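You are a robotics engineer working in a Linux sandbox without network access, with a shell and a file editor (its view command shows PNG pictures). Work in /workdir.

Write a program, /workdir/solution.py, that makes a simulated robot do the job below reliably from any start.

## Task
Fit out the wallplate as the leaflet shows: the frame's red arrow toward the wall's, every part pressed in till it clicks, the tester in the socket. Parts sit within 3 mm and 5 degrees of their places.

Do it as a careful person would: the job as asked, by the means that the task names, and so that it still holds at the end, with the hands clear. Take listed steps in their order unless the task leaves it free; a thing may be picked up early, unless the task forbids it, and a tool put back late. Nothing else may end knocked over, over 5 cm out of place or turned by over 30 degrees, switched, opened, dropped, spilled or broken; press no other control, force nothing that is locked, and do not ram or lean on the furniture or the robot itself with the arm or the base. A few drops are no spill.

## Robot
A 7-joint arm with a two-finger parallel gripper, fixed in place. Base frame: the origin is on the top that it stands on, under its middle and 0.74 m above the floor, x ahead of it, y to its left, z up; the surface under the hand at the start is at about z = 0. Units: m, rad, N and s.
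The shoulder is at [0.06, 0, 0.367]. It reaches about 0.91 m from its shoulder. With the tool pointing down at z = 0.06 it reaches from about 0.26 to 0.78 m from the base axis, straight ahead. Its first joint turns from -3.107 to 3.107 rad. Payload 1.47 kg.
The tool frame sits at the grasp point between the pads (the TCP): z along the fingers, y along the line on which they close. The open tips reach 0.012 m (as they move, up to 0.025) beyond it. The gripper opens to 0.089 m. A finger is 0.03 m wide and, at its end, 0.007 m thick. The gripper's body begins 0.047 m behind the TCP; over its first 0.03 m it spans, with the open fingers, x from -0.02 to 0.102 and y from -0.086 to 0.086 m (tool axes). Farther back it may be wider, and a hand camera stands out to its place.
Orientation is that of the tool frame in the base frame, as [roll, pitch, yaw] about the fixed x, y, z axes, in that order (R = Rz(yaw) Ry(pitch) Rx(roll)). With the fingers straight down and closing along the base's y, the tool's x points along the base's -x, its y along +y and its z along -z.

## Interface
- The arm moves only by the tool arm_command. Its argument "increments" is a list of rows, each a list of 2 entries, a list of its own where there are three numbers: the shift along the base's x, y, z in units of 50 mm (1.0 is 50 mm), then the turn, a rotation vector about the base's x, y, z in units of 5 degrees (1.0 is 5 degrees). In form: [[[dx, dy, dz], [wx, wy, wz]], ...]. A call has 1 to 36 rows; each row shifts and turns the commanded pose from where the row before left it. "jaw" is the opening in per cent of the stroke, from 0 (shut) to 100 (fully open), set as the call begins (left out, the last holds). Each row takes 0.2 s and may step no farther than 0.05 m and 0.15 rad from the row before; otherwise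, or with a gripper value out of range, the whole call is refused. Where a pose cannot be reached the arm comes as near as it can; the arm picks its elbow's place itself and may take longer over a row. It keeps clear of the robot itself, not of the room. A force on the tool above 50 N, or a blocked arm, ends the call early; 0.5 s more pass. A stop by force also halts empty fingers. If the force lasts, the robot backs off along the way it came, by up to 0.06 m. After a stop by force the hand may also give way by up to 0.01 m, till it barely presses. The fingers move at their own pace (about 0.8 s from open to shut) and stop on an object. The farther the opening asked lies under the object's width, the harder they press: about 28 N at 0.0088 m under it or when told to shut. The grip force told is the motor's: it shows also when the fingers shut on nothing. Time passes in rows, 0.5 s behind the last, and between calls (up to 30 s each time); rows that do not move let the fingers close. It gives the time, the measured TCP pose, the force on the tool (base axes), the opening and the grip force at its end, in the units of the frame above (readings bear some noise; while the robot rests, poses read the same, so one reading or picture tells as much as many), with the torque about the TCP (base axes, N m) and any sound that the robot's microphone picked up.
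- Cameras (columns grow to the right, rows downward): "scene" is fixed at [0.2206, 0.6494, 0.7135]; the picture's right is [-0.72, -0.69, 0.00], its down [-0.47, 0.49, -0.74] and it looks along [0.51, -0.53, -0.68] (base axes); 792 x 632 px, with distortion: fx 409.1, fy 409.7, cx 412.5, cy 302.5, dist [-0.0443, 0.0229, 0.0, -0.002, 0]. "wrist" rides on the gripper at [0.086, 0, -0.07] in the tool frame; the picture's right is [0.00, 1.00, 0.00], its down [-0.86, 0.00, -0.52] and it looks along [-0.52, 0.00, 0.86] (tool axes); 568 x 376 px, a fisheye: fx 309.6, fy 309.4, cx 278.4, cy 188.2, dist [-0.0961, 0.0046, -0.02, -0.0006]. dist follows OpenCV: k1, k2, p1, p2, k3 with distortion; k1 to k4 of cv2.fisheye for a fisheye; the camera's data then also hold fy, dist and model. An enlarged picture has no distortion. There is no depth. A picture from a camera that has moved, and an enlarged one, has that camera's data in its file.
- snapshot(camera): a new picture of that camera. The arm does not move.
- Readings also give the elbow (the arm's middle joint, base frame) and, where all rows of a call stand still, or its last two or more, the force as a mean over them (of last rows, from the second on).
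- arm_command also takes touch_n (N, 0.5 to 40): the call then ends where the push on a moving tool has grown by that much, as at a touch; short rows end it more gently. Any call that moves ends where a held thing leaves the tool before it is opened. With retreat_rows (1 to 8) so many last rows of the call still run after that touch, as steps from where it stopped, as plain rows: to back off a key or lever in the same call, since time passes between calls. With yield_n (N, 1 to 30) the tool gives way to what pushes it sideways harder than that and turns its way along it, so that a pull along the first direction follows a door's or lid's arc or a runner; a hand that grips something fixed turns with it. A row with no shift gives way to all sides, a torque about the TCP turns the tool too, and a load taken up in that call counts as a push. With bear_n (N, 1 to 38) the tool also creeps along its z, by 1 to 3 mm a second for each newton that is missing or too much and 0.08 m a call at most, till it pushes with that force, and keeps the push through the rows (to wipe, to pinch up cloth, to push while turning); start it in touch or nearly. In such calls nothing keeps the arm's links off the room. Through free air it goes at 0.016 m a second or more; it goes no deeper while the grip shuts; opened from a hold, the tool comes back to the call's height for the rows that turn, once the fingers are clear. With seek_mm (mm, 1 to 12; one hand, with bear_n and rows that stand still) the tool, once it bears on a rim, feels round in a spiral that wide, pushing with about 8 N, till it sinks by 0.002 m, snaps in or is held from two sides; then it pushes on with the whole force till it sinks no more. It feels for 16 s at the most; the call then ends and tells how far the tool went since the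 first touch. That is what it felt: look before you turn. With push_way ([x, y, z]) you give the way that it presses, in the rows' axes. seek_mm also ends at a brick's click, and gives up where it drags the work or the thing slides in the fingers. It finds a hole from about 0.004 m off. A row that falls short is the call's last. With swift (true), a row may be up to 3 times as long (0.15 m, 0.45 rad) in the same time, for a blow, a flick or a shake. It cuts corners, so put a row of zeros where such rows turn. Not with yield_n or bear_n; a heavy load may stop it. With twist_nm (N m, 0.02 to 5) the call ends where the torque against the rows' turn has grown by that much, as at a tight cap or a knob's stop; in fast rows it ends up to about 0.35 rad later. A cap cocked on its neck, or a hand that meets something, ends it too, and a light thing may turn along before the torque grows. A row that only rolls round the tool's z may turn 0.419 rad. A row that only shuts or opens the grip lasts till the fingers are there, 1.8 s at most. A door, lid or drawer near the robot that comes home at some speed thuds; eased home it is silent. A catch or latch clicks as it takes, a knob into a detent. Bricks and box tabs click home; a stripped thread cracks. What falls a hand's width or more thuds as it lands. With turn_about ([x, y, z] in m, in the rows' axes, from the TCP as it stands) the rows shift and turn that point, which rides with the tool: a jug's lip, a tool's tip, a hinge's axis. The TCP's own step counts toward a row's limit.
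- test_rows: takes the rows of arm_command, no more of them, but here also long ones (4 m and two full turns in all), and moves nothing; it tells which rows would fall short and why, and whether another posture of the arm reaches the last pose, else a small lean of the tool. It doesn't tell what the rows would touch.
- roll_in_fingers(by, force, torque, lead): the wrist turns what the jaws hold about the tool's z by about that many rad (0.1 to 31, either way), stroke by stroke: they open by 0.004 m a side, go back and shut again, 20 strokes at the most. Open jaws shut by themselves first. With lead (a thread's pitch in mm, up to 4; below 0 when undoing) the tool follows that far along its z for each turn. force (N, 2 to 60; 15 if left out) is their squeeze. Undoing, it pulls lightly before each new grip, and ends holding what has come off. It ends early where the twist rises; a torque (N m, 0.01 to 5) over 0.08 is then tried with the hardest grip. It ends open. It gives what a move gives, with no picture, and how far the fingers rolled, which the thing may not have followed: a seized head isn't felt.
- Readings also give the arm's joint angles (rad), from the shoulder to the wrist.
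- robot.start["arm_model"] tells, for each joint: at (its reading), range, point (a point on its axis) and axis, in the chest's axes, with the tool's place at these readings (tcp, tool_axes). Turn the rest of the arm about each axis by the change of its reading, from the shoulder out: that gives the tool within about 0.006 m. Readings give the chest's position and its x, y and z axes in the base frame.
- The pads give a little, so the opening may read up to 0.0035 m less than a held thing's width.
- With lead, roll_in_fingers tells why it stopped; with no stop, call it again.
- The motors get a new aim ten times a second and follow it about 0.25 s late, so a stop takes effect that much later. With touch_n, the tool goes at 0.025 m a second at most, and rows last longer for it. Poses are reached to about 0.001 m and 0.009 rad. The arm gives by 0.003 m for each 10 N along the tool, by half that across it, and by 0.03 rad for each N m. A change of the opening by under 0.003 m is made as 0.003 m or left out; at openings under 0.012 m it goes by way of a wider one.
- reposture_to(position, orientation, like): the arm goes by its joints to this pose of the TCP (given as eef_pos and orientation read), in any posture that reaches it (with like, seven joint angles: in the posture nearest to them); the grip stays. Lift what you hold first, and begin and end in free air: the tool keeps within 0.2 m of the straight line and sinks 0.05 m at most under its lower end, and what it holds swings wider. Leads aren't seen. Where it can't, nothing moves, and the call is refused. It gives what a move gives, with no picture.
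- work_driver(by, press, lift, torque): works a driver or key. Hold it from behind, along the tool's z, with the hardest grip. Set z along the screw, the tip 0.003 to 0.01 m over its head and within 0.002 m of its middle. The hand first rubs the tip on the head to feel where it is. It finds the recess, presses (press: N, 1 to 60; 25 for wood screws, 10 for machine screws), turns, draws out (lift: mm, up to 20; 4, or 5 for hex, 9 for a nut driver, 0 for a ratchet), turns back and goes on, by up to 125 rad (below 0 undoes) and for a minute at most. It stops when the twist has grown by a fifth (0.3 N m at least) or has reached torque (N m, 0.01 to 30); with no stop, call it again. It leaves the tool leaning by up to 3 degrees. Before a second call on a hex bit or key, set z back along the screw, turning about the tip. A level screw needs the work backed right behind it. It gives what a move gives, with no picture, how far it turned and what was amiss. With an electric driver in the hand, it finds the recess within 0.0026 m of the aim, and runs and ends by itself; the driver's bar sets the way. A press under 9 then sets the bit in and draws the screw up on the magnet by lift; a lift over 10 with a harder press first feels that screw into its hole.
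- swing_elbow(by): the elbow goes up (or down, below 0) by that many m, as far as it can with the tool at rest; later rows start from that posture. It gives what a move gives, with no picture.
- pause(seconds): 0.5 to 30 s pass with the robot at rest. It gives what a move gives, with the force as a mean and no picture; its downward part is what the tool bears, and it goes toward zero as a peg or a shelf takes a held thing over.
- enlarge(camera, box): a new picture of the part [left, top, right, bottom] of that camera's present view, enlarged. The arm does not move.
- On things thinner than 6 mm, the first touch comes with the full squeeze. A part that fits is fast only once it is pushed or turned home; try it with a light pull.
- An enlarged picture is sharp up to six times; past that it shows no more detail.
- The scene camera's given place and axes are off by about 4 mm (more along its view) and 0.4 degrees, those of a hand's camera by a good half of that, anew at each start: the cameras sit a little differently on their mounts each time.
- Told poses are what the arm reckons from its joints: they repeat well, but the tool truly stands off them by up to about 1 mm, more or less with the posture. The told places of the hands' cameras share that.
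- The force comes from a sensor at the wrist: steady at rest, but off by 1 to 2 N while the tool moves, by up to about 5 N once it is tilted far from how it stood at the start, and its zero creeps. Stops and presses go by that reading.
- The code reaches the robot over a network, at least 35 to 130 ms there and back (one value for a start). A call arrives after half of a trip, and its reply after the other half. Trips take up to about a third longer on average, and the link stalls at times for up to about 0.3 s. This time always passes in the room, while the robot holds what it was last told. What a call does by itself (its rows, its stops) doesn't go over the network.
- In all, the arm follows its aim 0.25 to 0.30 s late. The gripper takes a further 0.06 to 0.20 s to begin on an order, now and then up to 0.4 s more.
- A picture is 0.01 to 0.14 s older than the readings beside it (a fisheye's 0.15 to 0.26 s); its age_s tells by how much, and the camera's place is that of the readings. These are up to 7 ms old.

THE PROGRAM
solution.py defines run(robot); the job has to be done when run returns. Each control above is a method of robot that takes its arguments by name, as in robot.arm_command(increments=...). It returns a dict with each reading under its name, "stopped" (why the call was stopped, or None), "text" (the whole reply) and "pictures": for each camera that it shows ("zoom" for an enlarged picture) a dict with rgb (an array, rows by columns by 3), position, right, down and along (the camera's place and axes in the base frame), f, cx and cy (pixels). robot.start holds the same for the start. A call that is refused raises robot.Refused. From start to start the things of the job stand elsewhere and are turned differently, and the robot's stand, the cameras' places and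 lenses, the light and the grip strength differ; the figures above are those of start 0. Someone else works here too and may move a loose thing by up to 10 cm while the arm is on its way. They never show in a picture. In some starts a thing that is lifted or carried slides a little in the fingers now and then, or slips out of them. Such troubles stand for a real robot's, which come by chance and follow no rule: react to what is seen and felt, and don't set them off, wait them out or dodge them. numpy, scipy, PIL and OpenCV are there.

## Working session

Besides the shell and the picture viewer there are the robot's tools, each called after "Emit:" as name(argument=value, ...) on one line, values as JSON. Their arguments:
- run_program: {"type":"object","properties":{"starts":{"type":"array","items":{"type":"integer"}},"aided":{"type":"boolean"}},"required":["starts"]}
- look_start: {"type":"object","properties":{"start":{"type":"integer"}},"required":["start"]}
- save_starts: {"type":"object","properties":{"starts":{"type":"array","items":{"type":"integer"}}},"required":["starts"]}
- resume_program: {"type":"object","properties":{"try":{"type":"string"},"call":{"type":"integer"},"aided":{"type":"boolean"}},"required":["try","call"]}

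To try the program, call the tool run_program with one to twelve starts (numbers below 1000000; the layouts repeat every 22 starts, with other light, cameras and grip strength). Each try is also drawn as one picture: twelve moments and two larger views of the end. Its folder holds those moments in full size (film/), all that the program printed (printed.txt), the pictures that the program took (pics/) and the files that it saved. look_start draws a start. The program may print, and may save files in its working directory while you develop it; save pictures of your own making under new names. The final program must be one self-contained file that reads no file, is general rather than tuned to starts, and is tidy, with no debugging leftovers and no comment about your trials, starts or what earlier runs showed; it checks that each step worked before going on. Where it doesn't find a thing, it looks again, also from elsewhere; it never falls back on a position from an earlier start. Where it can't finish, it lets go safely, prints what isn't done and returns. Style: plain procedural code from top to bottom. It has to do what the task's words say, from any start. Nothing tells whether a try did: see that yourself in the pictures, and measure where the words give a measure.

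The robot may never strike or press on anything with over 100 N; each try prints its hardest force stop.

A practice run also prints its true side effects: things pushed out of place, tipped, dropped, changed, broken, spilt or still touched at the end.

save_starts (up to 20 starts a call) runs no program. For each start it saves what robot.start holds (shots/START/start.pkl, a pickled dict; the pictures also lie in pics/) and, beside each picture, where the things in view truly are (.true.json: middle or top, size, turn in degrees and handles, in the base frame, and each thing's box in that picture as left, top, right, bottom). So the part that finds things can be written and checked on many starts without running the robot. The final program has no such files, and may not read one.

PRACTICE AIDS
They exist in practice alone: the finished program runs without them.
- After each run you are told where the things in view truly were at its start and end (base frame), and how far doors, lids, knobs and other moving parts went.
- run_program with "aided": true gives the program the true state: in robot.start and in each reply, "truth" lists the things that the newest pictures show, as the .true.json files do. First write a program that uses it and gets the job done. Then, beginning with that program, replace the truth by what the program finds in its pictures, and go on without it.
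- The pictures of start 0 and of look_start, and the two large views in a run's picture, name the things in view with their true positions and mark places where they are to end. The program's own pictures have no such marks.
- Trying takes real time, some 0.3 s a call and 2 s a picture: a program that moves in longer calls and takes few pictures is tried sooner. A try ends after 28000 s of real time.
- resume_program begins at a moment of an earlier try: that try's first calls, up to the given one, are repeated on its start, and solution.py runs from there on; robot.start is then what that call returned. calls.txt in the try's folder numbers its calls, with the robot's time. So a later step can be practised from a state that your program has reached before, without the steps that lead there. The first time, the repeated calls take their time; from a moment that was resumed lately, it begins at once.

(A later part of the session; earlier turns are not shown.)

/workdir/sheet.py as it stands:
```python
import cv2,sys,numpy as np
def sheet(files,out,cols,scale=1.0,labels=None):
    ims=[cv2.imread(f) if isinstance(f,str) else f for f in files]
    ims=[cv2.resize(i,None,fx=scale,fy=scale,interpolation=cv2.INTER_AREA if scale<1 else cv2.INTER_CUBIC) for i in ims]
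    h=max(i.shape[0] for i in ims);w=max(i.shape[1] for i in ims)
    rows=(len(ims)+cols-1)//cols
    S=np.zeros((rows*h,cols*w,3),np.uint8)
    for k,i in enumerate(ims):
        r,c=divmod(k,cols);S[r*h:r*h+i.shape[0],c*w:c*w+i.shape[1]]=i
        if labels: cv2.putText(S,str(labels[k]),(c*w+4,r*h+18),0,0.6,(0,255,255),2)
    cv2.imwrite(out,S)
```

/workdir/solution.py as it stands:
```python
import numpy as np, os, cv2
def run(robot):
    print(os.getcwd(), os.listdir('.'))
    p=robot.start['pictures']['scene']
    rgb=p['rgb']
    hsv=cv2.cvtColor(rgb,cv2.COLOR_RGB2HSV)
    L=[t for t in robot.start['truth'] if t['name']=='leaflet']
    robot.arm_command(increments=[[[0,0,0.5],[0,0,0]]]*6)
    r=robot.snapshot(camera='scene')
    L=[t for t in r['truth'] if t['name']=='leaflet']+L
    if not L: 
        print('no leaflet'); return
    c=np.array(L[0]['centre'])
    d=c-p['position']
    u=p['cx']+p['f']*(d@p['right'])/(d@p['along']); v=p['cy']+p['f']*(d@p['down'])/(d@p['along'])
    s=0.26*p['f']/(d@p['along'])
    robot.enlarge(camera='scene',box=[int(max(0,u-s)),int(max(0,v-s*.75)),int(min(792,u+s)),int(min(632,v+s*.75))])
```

View /workdir/tmp/a.png

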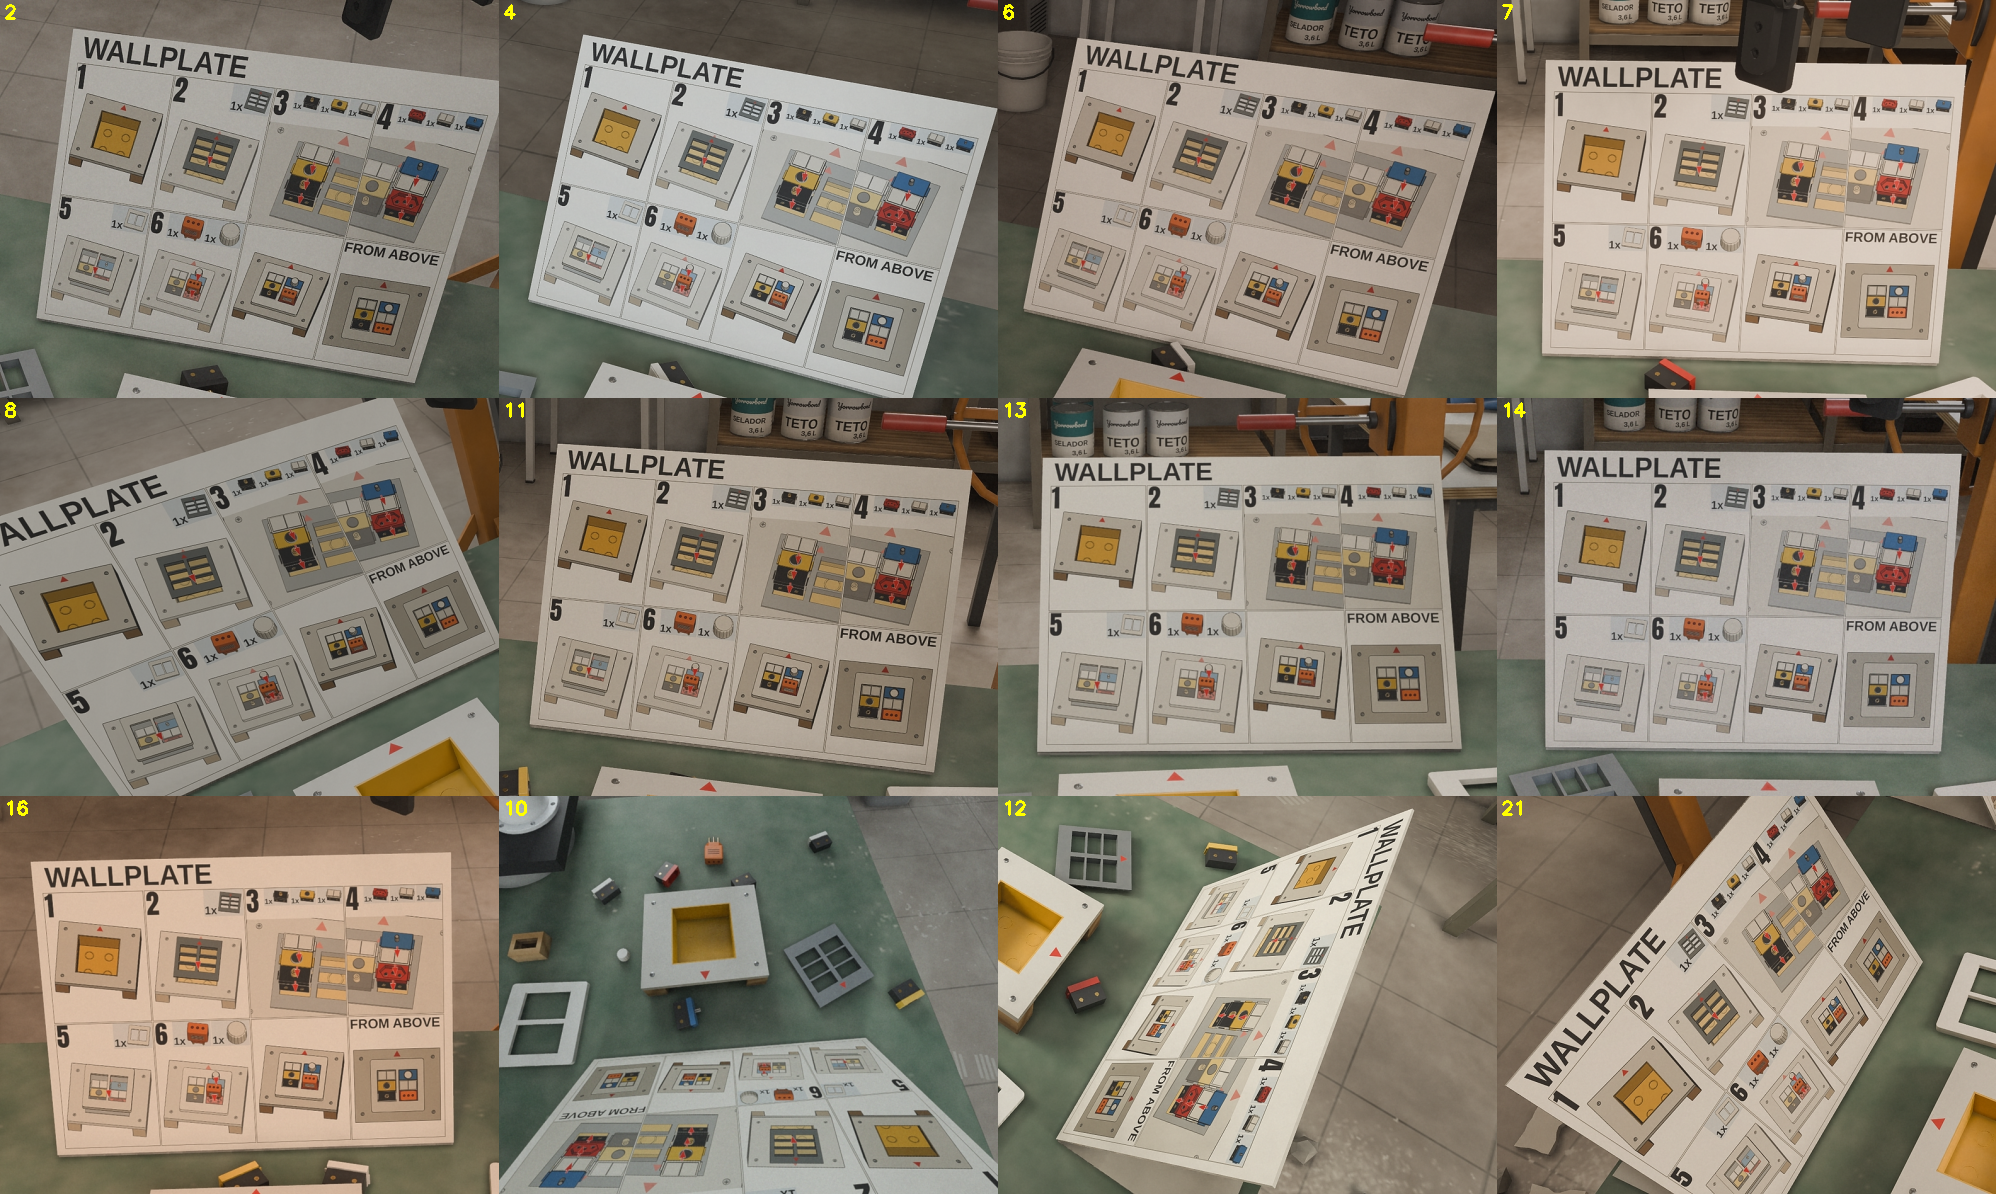

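```bash
cd /workdir
cat > xlib.py <<'E'
import numpy as np, cv2, pickle
from scipy.spatial.transform import Rotation as Rot

def unit(v):
    v=np.asarray(v,float); return v/np.linalg.norm(v)
def pose(R=np.eye(3),p=(0,0,0)):
    T=np.eye(4);T[:3,:3]=R;T[:3,3]=p;return T
def rv(v): return Rot.from_rotvec(v).as_matrix()
def rz(a): return rv([0,0,a])
ARM={}
def set_arm(start):
    m=start['arm_model']; c=np.array(start['chest position'])
    ARM.update(at=np.array(m['at']),lim=np.array(m['range']),pt=np.array(m['point'])+c,ax=np.array([unit(a) for a in m['axis']]),
               T=pose(Rot.from_matrix(np.array(m['tool_axes']).T).as_matrix(),np.array(m['tcp'])+c))
def fk(q):
    q=np.atleast_2d(q);n=len(q)
    R=np.tile(np.eye(3),(n,1,1));p=np.zeros((n,3));pts=[];axs=[]
    for j in range(7):
        a=ARM['ax'][j];c=ARM['pt'][j]
        pts.append(R@c+p);axs.append(R@a)
        K=np.cross(np.eye(3),a);d=(q[:,j]-ARM['at'][j])[:,None,None]
        Rj=np.eye(3)+np.sin(d)*K+(1-np.cos(d))*(K@K)
        p=p+np.einsum('nij,nj->ni',R,c-Rj@c);R=R@Rj
    T=np.tile(np.eye(4),(n,1,1));T[:,:3,:3]=R@ARM['T'][:3,:3];T[:,:3,3]=R@ARM['T'][:3,3]+p
    return T,np.stack(pts,1),np.stack(axs,1)
def ik(T,q,iters=60):
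    q=np.array(np.atleast_2d(q),float);T=np.broadcast_to(T,(len(q),4,4))
    for i in range(iters):
        F,pts,axs=fk(q)
        e=np.concatenate([T[:,:3,3]-F[:,:3,3],0.3*Rot.from_matrix(T[:,:3,:3]@F[:,:3,:3].transpose(0,2,1)).as_rotvec()],1)
        J=np.concatenate([np.cross(axs,F[:,None,:3,3]-pts),0.3*axs],2).transpose(0,2,1)
        dq=np.einsum('nji,nj->ni',J,np.linalg.solve(J@J.transpose(0,2,1)+2e-4*np.eye(6),e[...,None])[...,0])
        dq*=np.minimum(1,0.4/(np.abs(dq).max(1,keepdims=True)+1e-9))
        q=np.clip(q+dq,ARM['lim'][:,0]+0.05,ARM['lim'][:,1]-0.05)
    return q,np.linalg.norm(e,axis=1)
def tool(r): return pose(Rot.from_euler('xyz',r['orientation']).as_matrix(),r['eef_pos'])
def solve(T):
    az=np.arctan2(T[1,3],T[0,3]-0.06)
    seeds=np.array([[az,0.2,0,1.6,j5,j6,j7] for j7 in (-2.4,-0.8,0.8,2.4) for j5,j6 in ((0,1.2),(0,0.3),(1,1),(-1,1))])
    q,e=ik(T,seeds)
    cost=e*1000+np.abs(q[:,2])+0.3*np.abs(q[:,4])+0.2*np.abs(q[:,6])
    k=np.argmin(cost);return q[k],e[k]
def down(yaw,lean=0,lean_az=0):
    """tool x axis toward yaw, fingers leaned by lean toward azimuth lean_az"""
    R=rz(yaw)@np.diag([1.,-1,-1])
    return rv(lean*np.array([np.sin(lean_az),-np.cos(lean_az),0]))@R
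CAM=pose(np.array([[0,1,0],[-0.856,0,-0.517],[-0.517,0,0.856]]).T,[0.086,0,-0.07])
CAM[:3,:3]=Rot.from_matrix(CAM[:3,:3]).as_matrix()
def campose(p): return pose(Rot.from_matrix(np.array([p['right'],p['down'],p['along']]).T).as_matrix(),p['position'])
def project(p,X,C=None):
    C=campose(p) if C is None else C
    Y=(np.asarray(X)-C[:3,3])@C[:3,:3];x=Y[...,:2]/Y[...,2:]
    d=p.get('dist')
    if p.get('model')=='fisheye':
        r=np.linalg.norm(Y[...,:2],axis=-1,keepdims=True)+1e-12;t=np.arctan2(r,Y[...,2:])
        x=Y[...,:2]/r*t*(1+d[0]*t**2+d[1]*t**4+d[2]*t**6+d[3]*t**8)
    elif d is not None:
        r2=(x**2).sum(-1,keepdims=True);a,b=x[...,:1],x[...,1:]
        x=x*(1+d[0]*r2+d[1]*r2**2+d[4]*r2**3)+np.concatenate([2*d[2]*a*b+d[3]*(r2+2*a*a),d[2]*(r2+2*b*b)+2*d[3]*a*b],-1)
    return x*[p['f'],p.get('fy',p['f'])]+[p['cx'],p['cy']]
class S: pass
def line(robot,T,jaw=None,step=0.04,**kw):
    T0=tool(S.r);d=T[:3,3]-T0[:3,3];w=Rot.from_matrix(T[:3,:3]@T0[:3,:3].T).as_rotvec()
    n=int(max(1,np.ceil(np.linalg.norm(d)/step),np.ceil(np.linalg.norm(w)/0.12)))
    if jaw is not None: kw['jaw']=jaw
    S.r=robot.arm_command(increments=[[(d/n/0.05).tolist(),(w/n/np.radians(5)).tolist()]]*n,**kw)
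    return S.r
def jump(robot,T):
    q,e=solve(T)
    if e>0.002: print('no ik',e);return False
    try: S.r=robot.reposture_to(position=T[:3,3].tolist(),orientation=Rot.from_matrix(T[:3,:3]).as_euler('xyz').tolist(),like=q.tolist())
    except robot.Refused as x: print('refused',x);return False
    return True
def zoom(robot,cam,X,half,tag=None):
    p=dict(robot.start['pictures'][cam])
    C=tool(S.r)@CAM if cam=='wrist' else campose(p)
    u=project(p,X,C);s=half*p['f']/np.linalg.norm(X-C[:3,3]);h,w=p['rgb'].shape[:2]
    box=[int(max(0,u[0]-s)),int(max(0,u[1]-s)),int(min(w,u[0]+s)),int(min(h,u[1]+s))]
    z=robot.enlarge(camera=cam,box=box)['pictures']['zoom'];z['tool']=tool(S.r);z['tag']=tag;z['box']=box;z['width']=S.r['grip_width'];z['cam']=cam;z['q']=S.r['joint angles']
    S.pics.append(z);return z
def begin(robot):
    set_arm(robot.start);S.r=robot.start;S.pics=[]
def brief(r): return {k:v for k,v in r.items() if k not in('text','pictures','truth','chest position','chest axes')}
E
cat > x1.py <<'E'
def run(robot):
    begin(robot)
    P=np.array([0.35,0.25,0.30])
    for yaw in range(0,360,45):
        T=pose(down(np.radians(yaw)),P)
        jump(robot,T); print(yaw,np.round(solve(T)[0],2),brief(S.r))
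        zoom(robot,'scene',P+[0,0,0.06],0.15,f'open{yaw}')
    for jaw in (100,50,20,0):
        line(robot,T,jaw=jaw);line(robot,T)
        print(brief(S.r))
        zoom(robot,'scene',P+[0,0,0.01],0.08,f'jaw{jaw}')
        zoom(robot,'wrist',(T@[0,0,0.01,1])[:3],0.07,f'jaw{jaw}')
    pickle.dump(S.pics,open('pics.pkl','wb'))
E
cat xlib.py x1.py > solution.py
```

```text
(no output)
```

Emit:
run_program(starts=[5])

```text
start 5: the program ran to its end; ended at 32 s after 32 calls; force stops 0; side effects: none; picture: runs/006_start5/film.png
truly, at the start (base frame, m): grey support frame middle [0.694, 0.255, 0.006], turned -54.0 degrees; white switch module middle [0.6, 0.37, 0.011], turned 167.0 degrees; white switch module middle [0.419, 0.237, 0.011], turned -13.0 degrees; blue dimmer module middle [0.192, 0.18, 0.012], turned -5.0 degrees; yellow bell push module middle [0.519, 0.255, 0.011], turned 141.0 degrees; black aerial module middle [0.483, 0.432, 0.012], turned -166.0 degrees; red socket module middle [0.557, 0.496, 0.011], turned -83.0 degrees; white cover plate middle [0.387, -0.107, 0.006], turned -41.0 degrees; white dimmer knob middle [0.607, 0.015, 0.008], turned 97.0 degrees; orange socket tester middle [0.314, -0.018, 0.011], turned -16.0 degrees
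truly, at the end (base frame, m): grey support frame middle [0.694, 0.255, 0.006], turned -54.0 degrees; white switch module middle [0.6, 0.37, 0.011], turned 167.0 degrees; white switch module middle [0.419, 0.237, 0.011], turned -13.0 degrees; blue dimmer module middle [0.192, 0.18, 0.012], turned -5.0 degrees; yellow bell push module middle [0.519, 0.255, 0.011], turned 141.0 degrees; black aerial module middle [0.483, 0.432, 0.012], turned -166.0 degrees; red socket module middle [0.557, 0.496, 0.011], turned -83.0 degrees; white cover plate middle [0.387, -0.107, 0.006], turned -41.0 degrees; white dimmer knob middle [0.607, 0.015, 0.008], turned 97.0 degrees; orange socket tester middle [0.314, -0.018, 0.011], turned -16.0 degrees
eef_pos': [0.35, 0.2497, 0.3003], 'orientation': [-3.14, 0.0, -2.355], 'contact_force': [0.1, 0.0, 0.1], 'moment': [0.01, 0.03, 0.0], 'grip_width': 0.0888, 'grasp_force': 0.1, 'joint angles': [0.365, -0.276, 0.328, 2.391, 0.101, 1.014, 2.981], 'elbow': [0.0241, 0.0039, 0.663]}
270 [ 0.71 -0.26  0.    2.39  0.    1.01  2.28] {'stopped': None, 't': 20.7, 'eef_pos': [0.3498, 0.2503, 0.3003], 'orientation': [-3.14, 0.0, -1.573], 'contact_force': [0.3, 0.2, 0.1], 'moment': [-0.02, 0.05, 0.0], 'grip_width': 0.0888, 'grasp_force': 0.1, 'joint angles': [0.668, -0.26, 0.042, 2.393, 0.01, 1.007, 2.276], 'elbow': [0.0389, -0.014, 0.6642]}
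315 [ 0.72 -0.26 -0.    2.39 -0.    1.01  1.5 ] {'stopped': None, 't': 22.5, 'eef_pos': [0.35, 0.2503, 0.3003], 'orientation': [-3.14, 0.0, -0.785], 'contact_force': [0.0, 0.2, 0.0], 'moment': [-0.04, 0.01, -0.02], 'grip_width': 0.0888, 'grasp_force': 0.0, 'joint angles': [0.74, -0.26, -0.026, 2.393, -0.009, 1.007, 1.504], 'elbow': [0.0431, -0.018, 0.6641]}
{'stopped': None, 't': 24.3, 'eef_pos': [0.3501, 0.2489, 0.299], 'orientation': [-3.14, 0.0, -0.787], 'contact_force': [0.3, 0.1, 0.3], 'moment': [-0.02, 0.05, -0.01], 'grip_width': 0.0888, 'grasp_force': 0.2, 'joint angles': [0.738, -0.262, -0.028, 2.398, -0.009, 1.004, 1.504], 'elbow': [0.0421, -0.018, 0.6642], "joints allow a turn about the tool's z of": [1.571, -4.712]}
{'stopped': None, 't': 26.7, 'eef_pos': [0.3496, 0.2503, 0.3001], 'orientation': [3.138, -0.002, -0.782], 'contact_force': [0.1, 0.3, 0.1], 'moment': [-0.03, 0.03, 0.0], 'grip_width': 0.044, 'grasp_force': 0.2, 'joint angles': [0.74, -0.257, -0.024, 2.388, -0.009, 1.014, 1.503], 'elbow': [0.044, -0.0171, 0.6641], "joints allow a turn about the tool's z of": [1.571, -4.712]}
{'stopped': None, 't': 29.0, 'eef_pos': [0.3504, 0.2498, 0.2998], 'orientation': [3.136, 0.0, -0.782], 'contact_force': [0.3, -0.1, 0.0], 'moment': [0.01, 0.06, 0.0], 'grip_width': 0.0181, 'grasp_force': 0.1, 'joint angles': [0.738, -0.255, -0.024, 2.388, -0.009, 1.014, 1.499], 'elbow': [0.044, -0.016, 0.6638], "joints allow a turn about the tool's z of": [1.571, -4.712]}
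{'stopped': None, 't': 31.4, 'eef_pos': [0.3505, 0.2499, 0.3009], 'orientation': [3.136, 0.0, -0.782], 'contact_force': [0.3, -0.1, 0.3], 'moment': [0.01, 0.06, -0.01], 'grip_width': 0.0, 'grasp_force': 21.7, 'joint angles': [0.737, -0.257, -0.024, 2.386, -0.009, 1.016, 1.499], 'elbow': [0.0439, -0.017, 0.664], "joints allow a turn about the tool's z of": [1.571, -4.712]}
```

```bash
cd /workdir && python3 -c "
from sheet import *
import pickle
P=pickle.load(open('runs/006_start5/pics.pkl','rb'))
sheet([p['rgb'][:,80:712,::-1] for p in P[:8]],'tmp/a.png',4,0.78,[p['tag'] for p in P[:8]])
Q=P[8::2]+P[9::2]
sheet([p['rgb'][:,80:712,::-1] if p['cam']=='scene' else p['rgb'][:,:,::-1] for p in Q],'tmp/b.png',4,0.78,[p['tag'] for p in Q])
for p in P[7:11]: print(p['box'],p['rgb'].shape,p['f'],p['cx'],p['cy'])
"
```

```text
[351, 114, 682, 445] (632, 792, 3) 703.8 195.3 360.2
[426, 241, 588, 403] (632, 792, 3) 1453.5 26.2 239.8
[91, 92, 461, 376] (568, 568, 3) 294.2 290.7 196.6
[426, 241, 588, 403] (632, 792, 3) 1453.5 26.2 239.8
```

View /workdir/tmp/a.png

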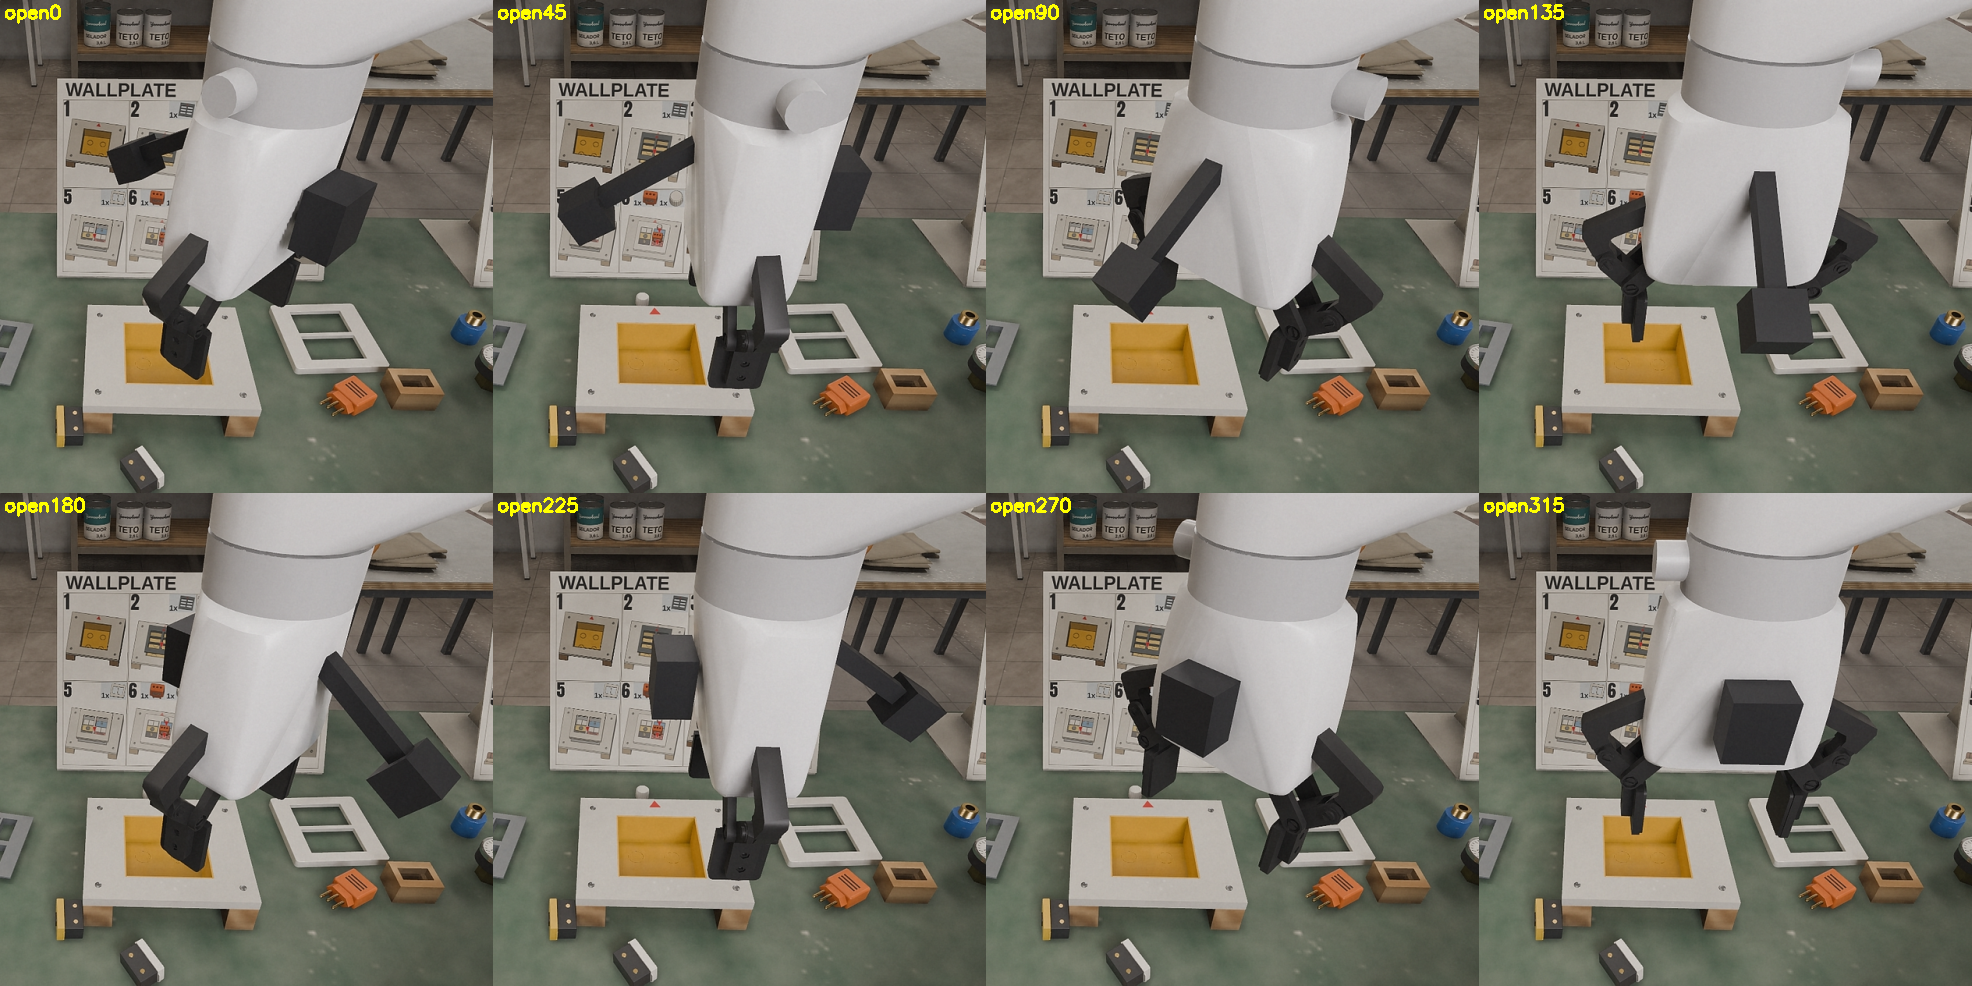

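View /workdir/tmp/b.png

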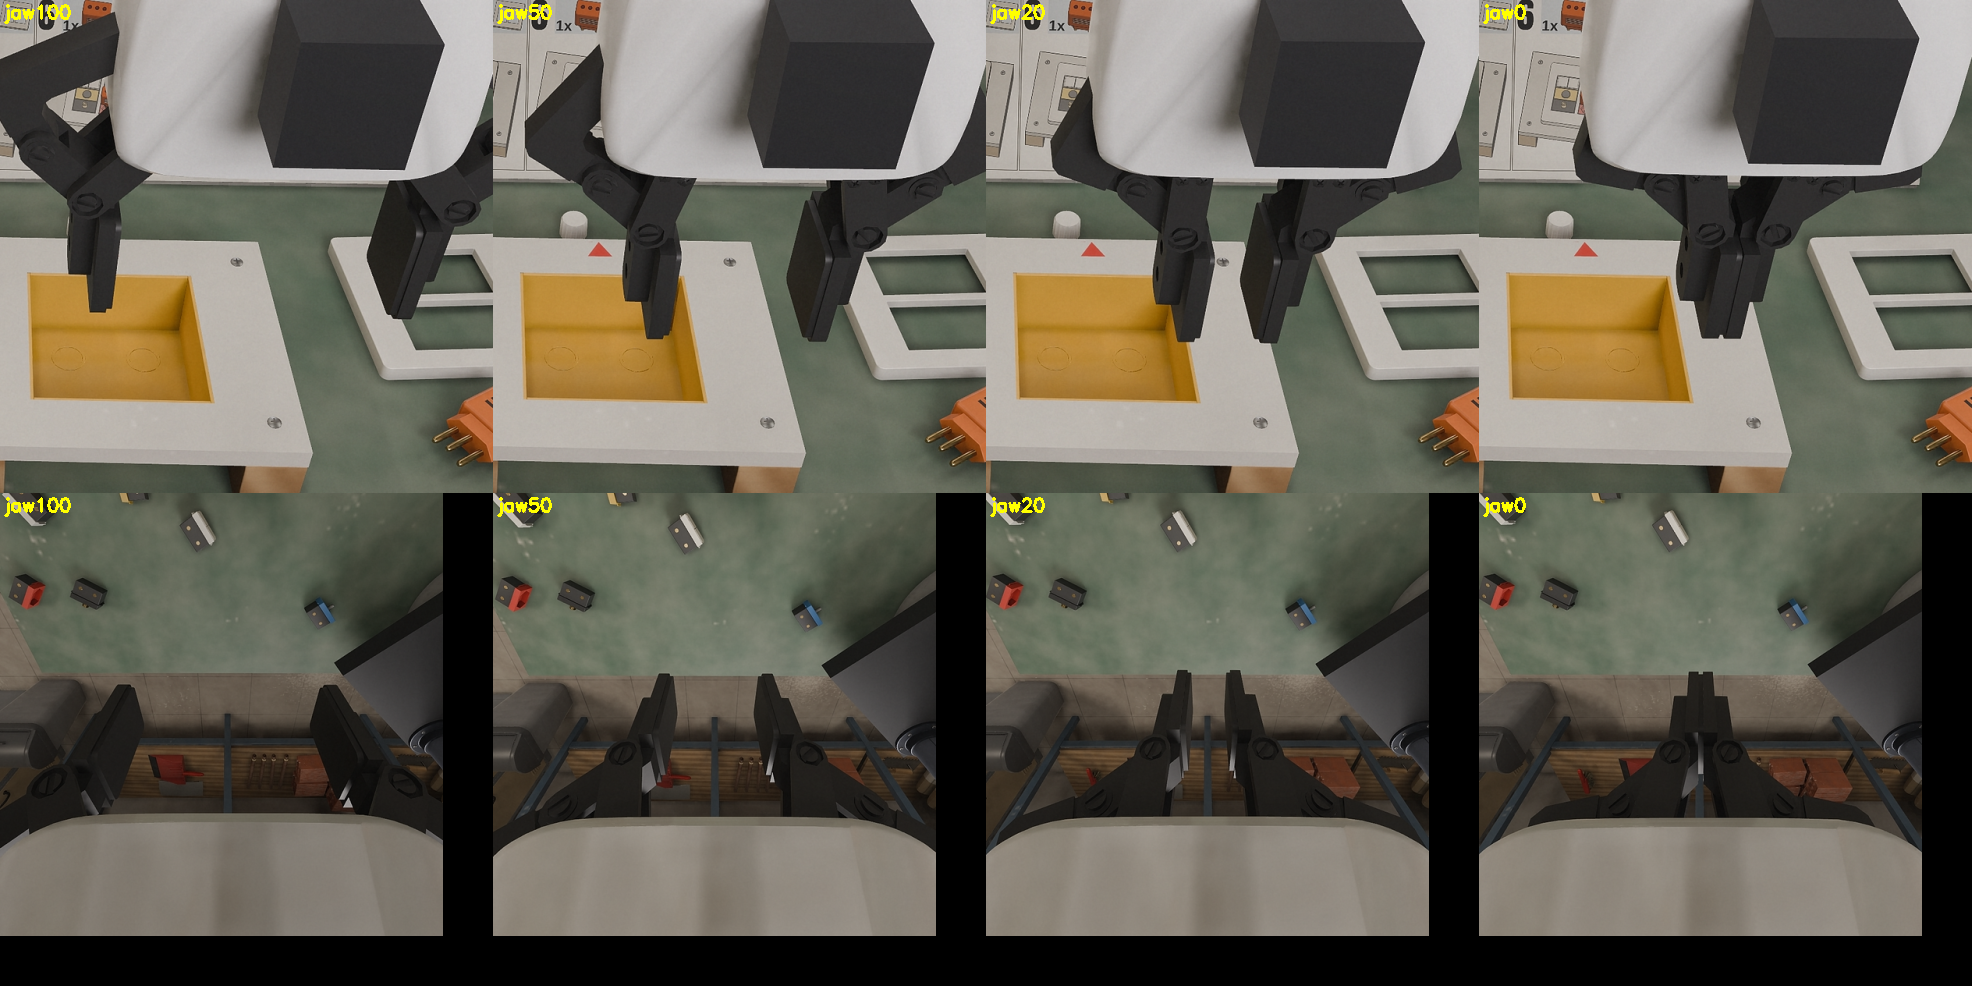

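```bash
cd /workdir && cat > x2.py <<'E'
def run(robot):
    begin(robot)
    truth={}
    for t in robot.start['truth']: truth[t['name']+str(t['centre'][0] if 'switch' in t['name'] else '')]=np.array(t['centre'])
    up=tool(S.r);up[2,3]=0.35;line(robot,up)
    p=robot.start['pictures']['scene'];hsv=cv2.cvtColor(p['rgb'],cv2.COLOR_RGB2HSV)
    items=[('wall',np.array([0.47,0.135,0.047]),0.12,0.12),('frame',truth['grey support frame'],0.08,0.09),('red',truth['red socket module'],0.035,0.07),
      ('white',truth['white switch module0.36'],0.035,0.09),('yellow',truth['yellow bell push module'],0.035,0.08),('black',truth['black aerial module'],0.035,0.1),
      ('cover',truth['white cover plate'],0.09,0.1),('knob',truth['white dimmer knob'],0.025,0.07)]
    for name,X,half,h in items:
        for yaw in (20,110,200,290):
            T=pose(down(np.radians(yaw)),X+[0,0,h]);T[:3,3]-=T[:3,0]*0.03
            U=T.copy();U[2,3]=max(0.2,U[2,3])
            if not jump(robot,U): continue
            line(robot,T)
            zoom(robot,'wrist',X,half,name)
            line(robot,U)
    T=pose(down(np.radians(180)),[0.45,0.15,0.25]);jump(robot,T)
    print('fine')
    for inc in [0,0,0,0.1,0.1,0.1,0.1,0.1,0.1,0.2,0.2,0.2,0.2,-0.2,-0.2,-0.2,-0.2,0.5,0.5,-0.5,-0.5,0,0]:
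        S.r=robot.arm_command(increments=[[[inc/50,0,0],[0,0,0]]])
        c=robot.snapshot(camera='wrist')['pictures']['wrist'] if inc==0 else None
        print(inc,S.r['t'],S.r['eef_pos'],S.r['orientation'],S.r['joint angles'],None if c is None else c['position'])
    for k in range(3):
        S.r=robot.pause(seconds=1);print(S.r['eef_pos'],S.r['orientation'])
    sc=robot.start['pictures']['scene'];P=np.array([0.40,-0.05,0.33]);d=unit(P-sc['position'])
    s=unit(np.cross(d,[0,0,1]))
    if s[0]<0:s=-s
    z=unit(s+0*d)
    for nm,R in (('alongx',np.array([-d,np.cross(z,-d),z]).T),('alongy',np.array([np.cross(d,z),d,z]).T)):
        T=pose(R,P+z*0.1)
        if jump(robot,T):
            for jaw in (100,50,0):
                line(robot,T,jaw=jaw);line(robot,T)
                if jaw==100: zoom(robot,'scene',T[:3,3]-z*0.1,0.17,nm+'all')
                zoom(robot,'scene',T[:3,3]-z*0.03,0.075,nm+str(jaw))
    pickle.dump(S.pics,open('pics.pkl','wb'))
E
cat xlib.py x2.py > solution.py
```

```text
(no output)
```

Emit:
run_program(starts=[18], aided=true)

```text
start 18: the program ran to its end; ended at 242 s after 179 calls; force stops 0; side effects: none; picture: runs/007_start18/film.png
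truly, at the start (base frame, m): grey support frame middle [0.476, 0.387, 0.006], turned 89.0 degrees; white switch module middle [0.36, 0.22, 0.011], turned 47.0 degrees; white switch module middle [0.285, -0.192, 0.011], turned 162.0 degrees; blue dimmer module middle [0.23, 0.153, 0.012], turned -38.0 degrees; yellow bell push module middle [0.596, 0.266, 0.011], turned -132.0 degrees; black aerial module middle [0.613, 0.138, 0.012], turned 11.0 degrees; red socket module middle [0.271, 0.284, 0.011], turned 24.0 degrees; white cover plate middle [0.331, -0.047, 0.006], turned -31.0 degrees; white dimmer knob middle [0.278, 0.072, 0.008], turned 25.0 degrees; orange socket tester middle [0.164, 0.05, 0.011], turned -40.0 degrees; leaflet middle [0.673, -0.02, 0.133], turned -133.0 degrees
truly, at the end (base frame, m): grey support frame middle [0.476, 0.387, 0.006], turned 89.0 degrees; white switch module middle [0.36, 0.22, 0.011], turned 47.0 degrees; white switch module middle [0.285, -0.192, 0.011], turned 162.0 degrees; blue dimmer module middle [0.23, 0.153, 0.012], turned -38.0 degrees; yellow bell push module middle [0.596, 0.266, 0.011], turned -132.0 degrees; black aerial module middle [0.613, 0.138, 0.012], turned 11.0 degrees; white cover plate middle [0.331, -0.047, 0.006], turned -31.0 degrees; white dimmer knob middle [0.278, 0.072, 0.008], turned 25.0 degrees; orange socket tester middle [0.164, 0.05, 0.011], turned -40.0 degrees; leaflet middle [0.673, -0.02, 0.133], turned -133.0 degrees
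0.1498 0.3208]
0.1 201.8 [0.45, 0.1497, 0.2498] [-3.14, -0.004, 3.141] [0.415, -0.065, -0.047, 2.351, -0.003, 0.86, -2.77] None
0.1 202.6 [0.45, 0.1497, 0.2498] [-3.14, -0.004, 3.141] [0.415, -0.065, -0.047, 2.351, -0.003, 0.86, -2.77] None
0.1 203.4 [0.45, 0.1497, 0.2498] [-3.14, -0.004, 3.141] [0.415, -0.065, -0.047, 2.351, -0.003, 0.86, -2.77] None
0.1 204.2 [0.45, 0.1497, 0.2498] [-3.14, -0.004, 3.141] [0.415, -0.065, -0.047, 2.351, -0.003, 0.86, -2.77] None
0.1 205.0 [0.45, 0.1497, 0.2498] [-3.14, -0.004, 3.141] [0.415, -0.065, -0.047, 2.351, -0.003, 0.86, -2.77] None
0.1 205.8 [0.45, 0.1497, 0.2498] [-3.14, -0.004, 3.141] [0.415, -0.065, -0.047, 2.351, -0.003, 0.86, -2.77] None
0.2 206.6 [0.4513, 0.1503, 0.2497] [-3.14, -0.005, 3.141] [0.415, -0.061, -0.047, 2.346, -0.003, 0.862, -2.772] None
0.2 207.4 [0.4513, 0.1503, 0.2497] [-3.14, -0.004, 3.141] [0.415, -0.061, -0.047, 2.346, -0.003, 0.86, -2.772] None
0.2 208.2 [0.4513, 0.1503, 0.2497] [-3.14, -0.004, 3.141] [0.415, -0.061, -0.047, 2.346, -0.003, 0.86, -2.772] None
0.2 209.0 [0.4513, 0.1503, 0.2497] [-3.14, -0.004, 3.141] [0.415, -0.061, -0.047, 2.346, -0.003, 0.86, -2.772] None
-0.2 209.9 [0.4513, 0.1503, 0.2497] [-3.14, -0.004, 3.141] [0.415, -0.061, -0.047, 2.346, -0.003, 0.86, -2.772] None
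-0.2 210.7 [0.4513, 0.1503, 0.2497] [-3.14, -0.004, 3.141] [0.415, -0.061, -0.047, 2.346, -0.003, 0.86, -2.772] None
-0.2 211.5 [0.4513, 0.1503, 0.2497] [-3.14, -0.004, 3.141] [0.415, -0.061, -0.047, 2.346, -0.003, 0.86, -2.772] None
-0.2 212.3 [0.4513, 0.1503, 0.2497] [-3.14, -0.004, 3.141] [0.415, -0.061, -0.047, 2.346, -0.003, 0.86, -2.772] None
0.5 213.1 [0.4513, 0.1503, 0.2497] [-3.14, -0.004, 3.141] [0.415, -0.061, -0.047, 2.346, -0.003, 0.86, -2.772] None
0.5 213.9 [0.4513, 0.1503, 0.2497] [-3.14, -0.004, 3.141] [0.415, -0.061, -0.047, 2.346, -0.003, 0.86, -2.772] None
-0.5 214.9 [0.4513, 0.1503, 0.2497] [-3.14, -0.004, 3.141] [0.415, -0.061, -0.047, 2.346, -0.003, 0.86, -2.772] None
-0.5 215.7 [0.4513, 0.1503, 0.2497] [-3.14, -0.004, 3.141] [0.415, -0.061, -0.047, 2.346, -0.003, 0.86, -2.772] None
0 216.5 [0.4513, 0.1503, 0.2497] [-3.14, -0.004, 3.141] [0.415, -0.061, -0.047, 2.346, -0.003, 0.86, -2.772] [0.366  0.1503 0.3206]
0 217.4 [0.4513, 0.1503, 0.2497] [-3.14, -0.004, 3.141] [0.415, -0.061, -0.047, 2.346, -0.003, 0.86, -2.772] [0.366  0.1503 0.3206]
[0.4513, 0.1503, 0.2497] [-3.14, -0.004, 3.141]
[0.4513, 0.1503, 0.2497] [-3.14, -0.004, 3.141]
[0.4513, 0.1503, 0.2497] [-3.14, -0.004, 3.141]
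```

```bash
cd /workdir && cat runs/007_start18/printed.txt | cut -c1-200 && python3 -c "
from sheet import *
import pickle
P=pickle.load(open('runs/007_start18/pics.pkl','rb'))
W=[p for p in P if p['cam']=='wrist']
sheet([p['rgb'][:,:,::-1] for p in W[:16]],'tmp/a.png',4,0.85,[p['tag'] for p in W[:16]])
sheet([p['rgb'][:,:,::-1] for p in W[16:]],'tmp/b.png',4,0.85,[p['tag'] for p in W[16:]])
Q=[p for p in P if p['cam']=='scene']
sheet([p['rgb'][:,80:712,::-1] for p in Q],'tmp/c.png',4,0.78,[p['tag'] for p in Q])
"
```

```text
no ik 0.005924546537097167
fine
0 199.1 [0.45, 0.1497, 0.2498] [-3.14, -0.004, 3.141] [0.415, -0.065, -0.047, 2.351, -0.003, 0.86, -2.77] [0.3647 0.1498 0.3209]
0 200.0 [0.45, 0.1497, 0.2498] [-3.14, -0.004, 3.141] [0.415, -0.065, -0.047, 2.351, -0.003, 0.86, -2.77] [0.3647 0.1498 0.3208]
0 200.9 [0.45, 0.1497, 0.2498] [-3.14, -0.004, 3.141] [0.415, -0.065, -0.047, 2.351, -0.003, 0.86, -2.77] [0.3647 0.1498 0.3208]
0.1 201.8 [0.45, 0.1497, 0.2498] [-3.14, -0.004, 3.141] [0.415, -0.065, -0.047, 2.351, -0.003, 0.86, -2.77] None
0.1 202.6 [0.45, 0.1497, 0.2498] [-3.14, -0.004, 3.141] [0.415, -0.065, -0.047, 2.351, -0.003, 0.86, -2.77] None
0.1 203.4 [0.45, 0.1497, 0.2498] [-3.14, -0.004, 3.141] [0.415, -0.065, -0.047, 2.351, -0.003, 0.86, -2.77] None
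0.1 204.2 [0.45, 0.1497, 0.2498] [-3.14, -0.004, 3.141] [0.415, -0.065, -0.047, 2.351, -0.003, 0.86, -2.77] None
0.1 205.0 [0.45, 0.1497, 0.2498] [-3.14, -0.004, 3.141] [0.415, -0.065, -0.047, 2.351, -0.003, 0.86, -2.77] None
0.1 205.8 [0.45, 0.1497, 0.2498] [-3.14, -0.004, 3.141] [0.415, -0.065, -0.047, 2.351, -0.003, 0.86, -2.77] None
0.2 206.6 [0.4513, 0.1503, 0.2497] [-3.14, -0.005, 3.141] [0.415, -0.061, -0.047, 2.346, -0.003, 0.862, -2.772] None
0.2 207.4 [0.4513, 0.1503, 0.2497] [-3.14, -0.004, 3.141] [0.415, -0.061, -0.047, 2.346, -0.003, 0.86, -2.772] None
0.2 208.2 [0.4513, 0.1503, 0.2497] [-3.14, -0.004, 3.141] [0.415, -0.061, -0.047, 2.346, -0.003, 0.86, -2.772] None
0.2 209.0 [0.4513, 0.1503, 0.2497] [-3.14, -0.004, 3.141] [0.415, -0.061, -0.047, 2.346, -0.003, 0.86, -2.772] None
-0.2 209.9 [0.4513, 0.1503, 0.2497] [-3.14, -0.004, 3.141] [0.415, -0.061, -0.047, 2.346, -0.003, 0.86, -2.772] None
-0.2 210.7 [0.4513, 0.1503, 0.2497] [-3.14, -0.004, 3.141] [0.415, -0.061, -0.047, 2.346, -0.003, 0.86, -2.772] None
-0.2 211.5 [0.4513, 0.1503, 0.2497] [-3.14, -0.004, 3.141] [0.415, -0.061, -0.047, 2.346, -0.003, 0.86, -2.772] None
-0.2 212.3 [0.4513, 0.1503, 0.2497] [-3.14, -0.004, 3.141] [0.415, -0.061, -0.047, 2.346, -0.003, 0.86, -2.772] None
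0.5 213.1 [0.4513, 0.1503, 0.2497] [-3.14, -0.004, 3.141] [0.415, -0.061, -0.047, 2.346, -0.003, 0.86, -2.772] None
0.5 213.9 [0.4513, 0.1503, 0.2497] [-3.14, -0.004, 3.141] [0.415, -0.061, -0.047, 2.346, -0.003, 0.86, -2.772] None
-0.5 214.9 [0.4513, 0.1503, 0.2497] [-3.14, -0.004, 3.141] [0.415, -0.061, -0.047, 2.346, -0.003, 0.86, -2.772] None
-0.5 215.7 [0.4513, 0.1503, 0.2497] [-3.14, -0.004, 3.141] [0.415, -0.061, -0.047, 2.346, -0.003, 0.86, -2.772] None
0 216.5 [0.4513, 0.1503, 0.2497] [-3.14, -0.004, 3.141] [0.415, -0.061, -0.047, 2.346, -0.003, 0.86, -2.772] [0.366  0.1503 0.3206]
0 217.4 [0.4513, 0.1503, 0.2497] [-3.14, -0.004, 3.141] [0.415, -0.061, -0.047, 2.346, -0.003, 0.86, -2.772] [0.366  0.1503 0.3206]
[0.4513, 0.1503, 0.2497] [-3.14, -0.004, 3.141]
[0.4513, 0.1503, 0.2497] [-3.14, -0.004, 3.141]
[0.4513, 0.1503, 0.2497] [-3.14, -0.004, 3.141]
```

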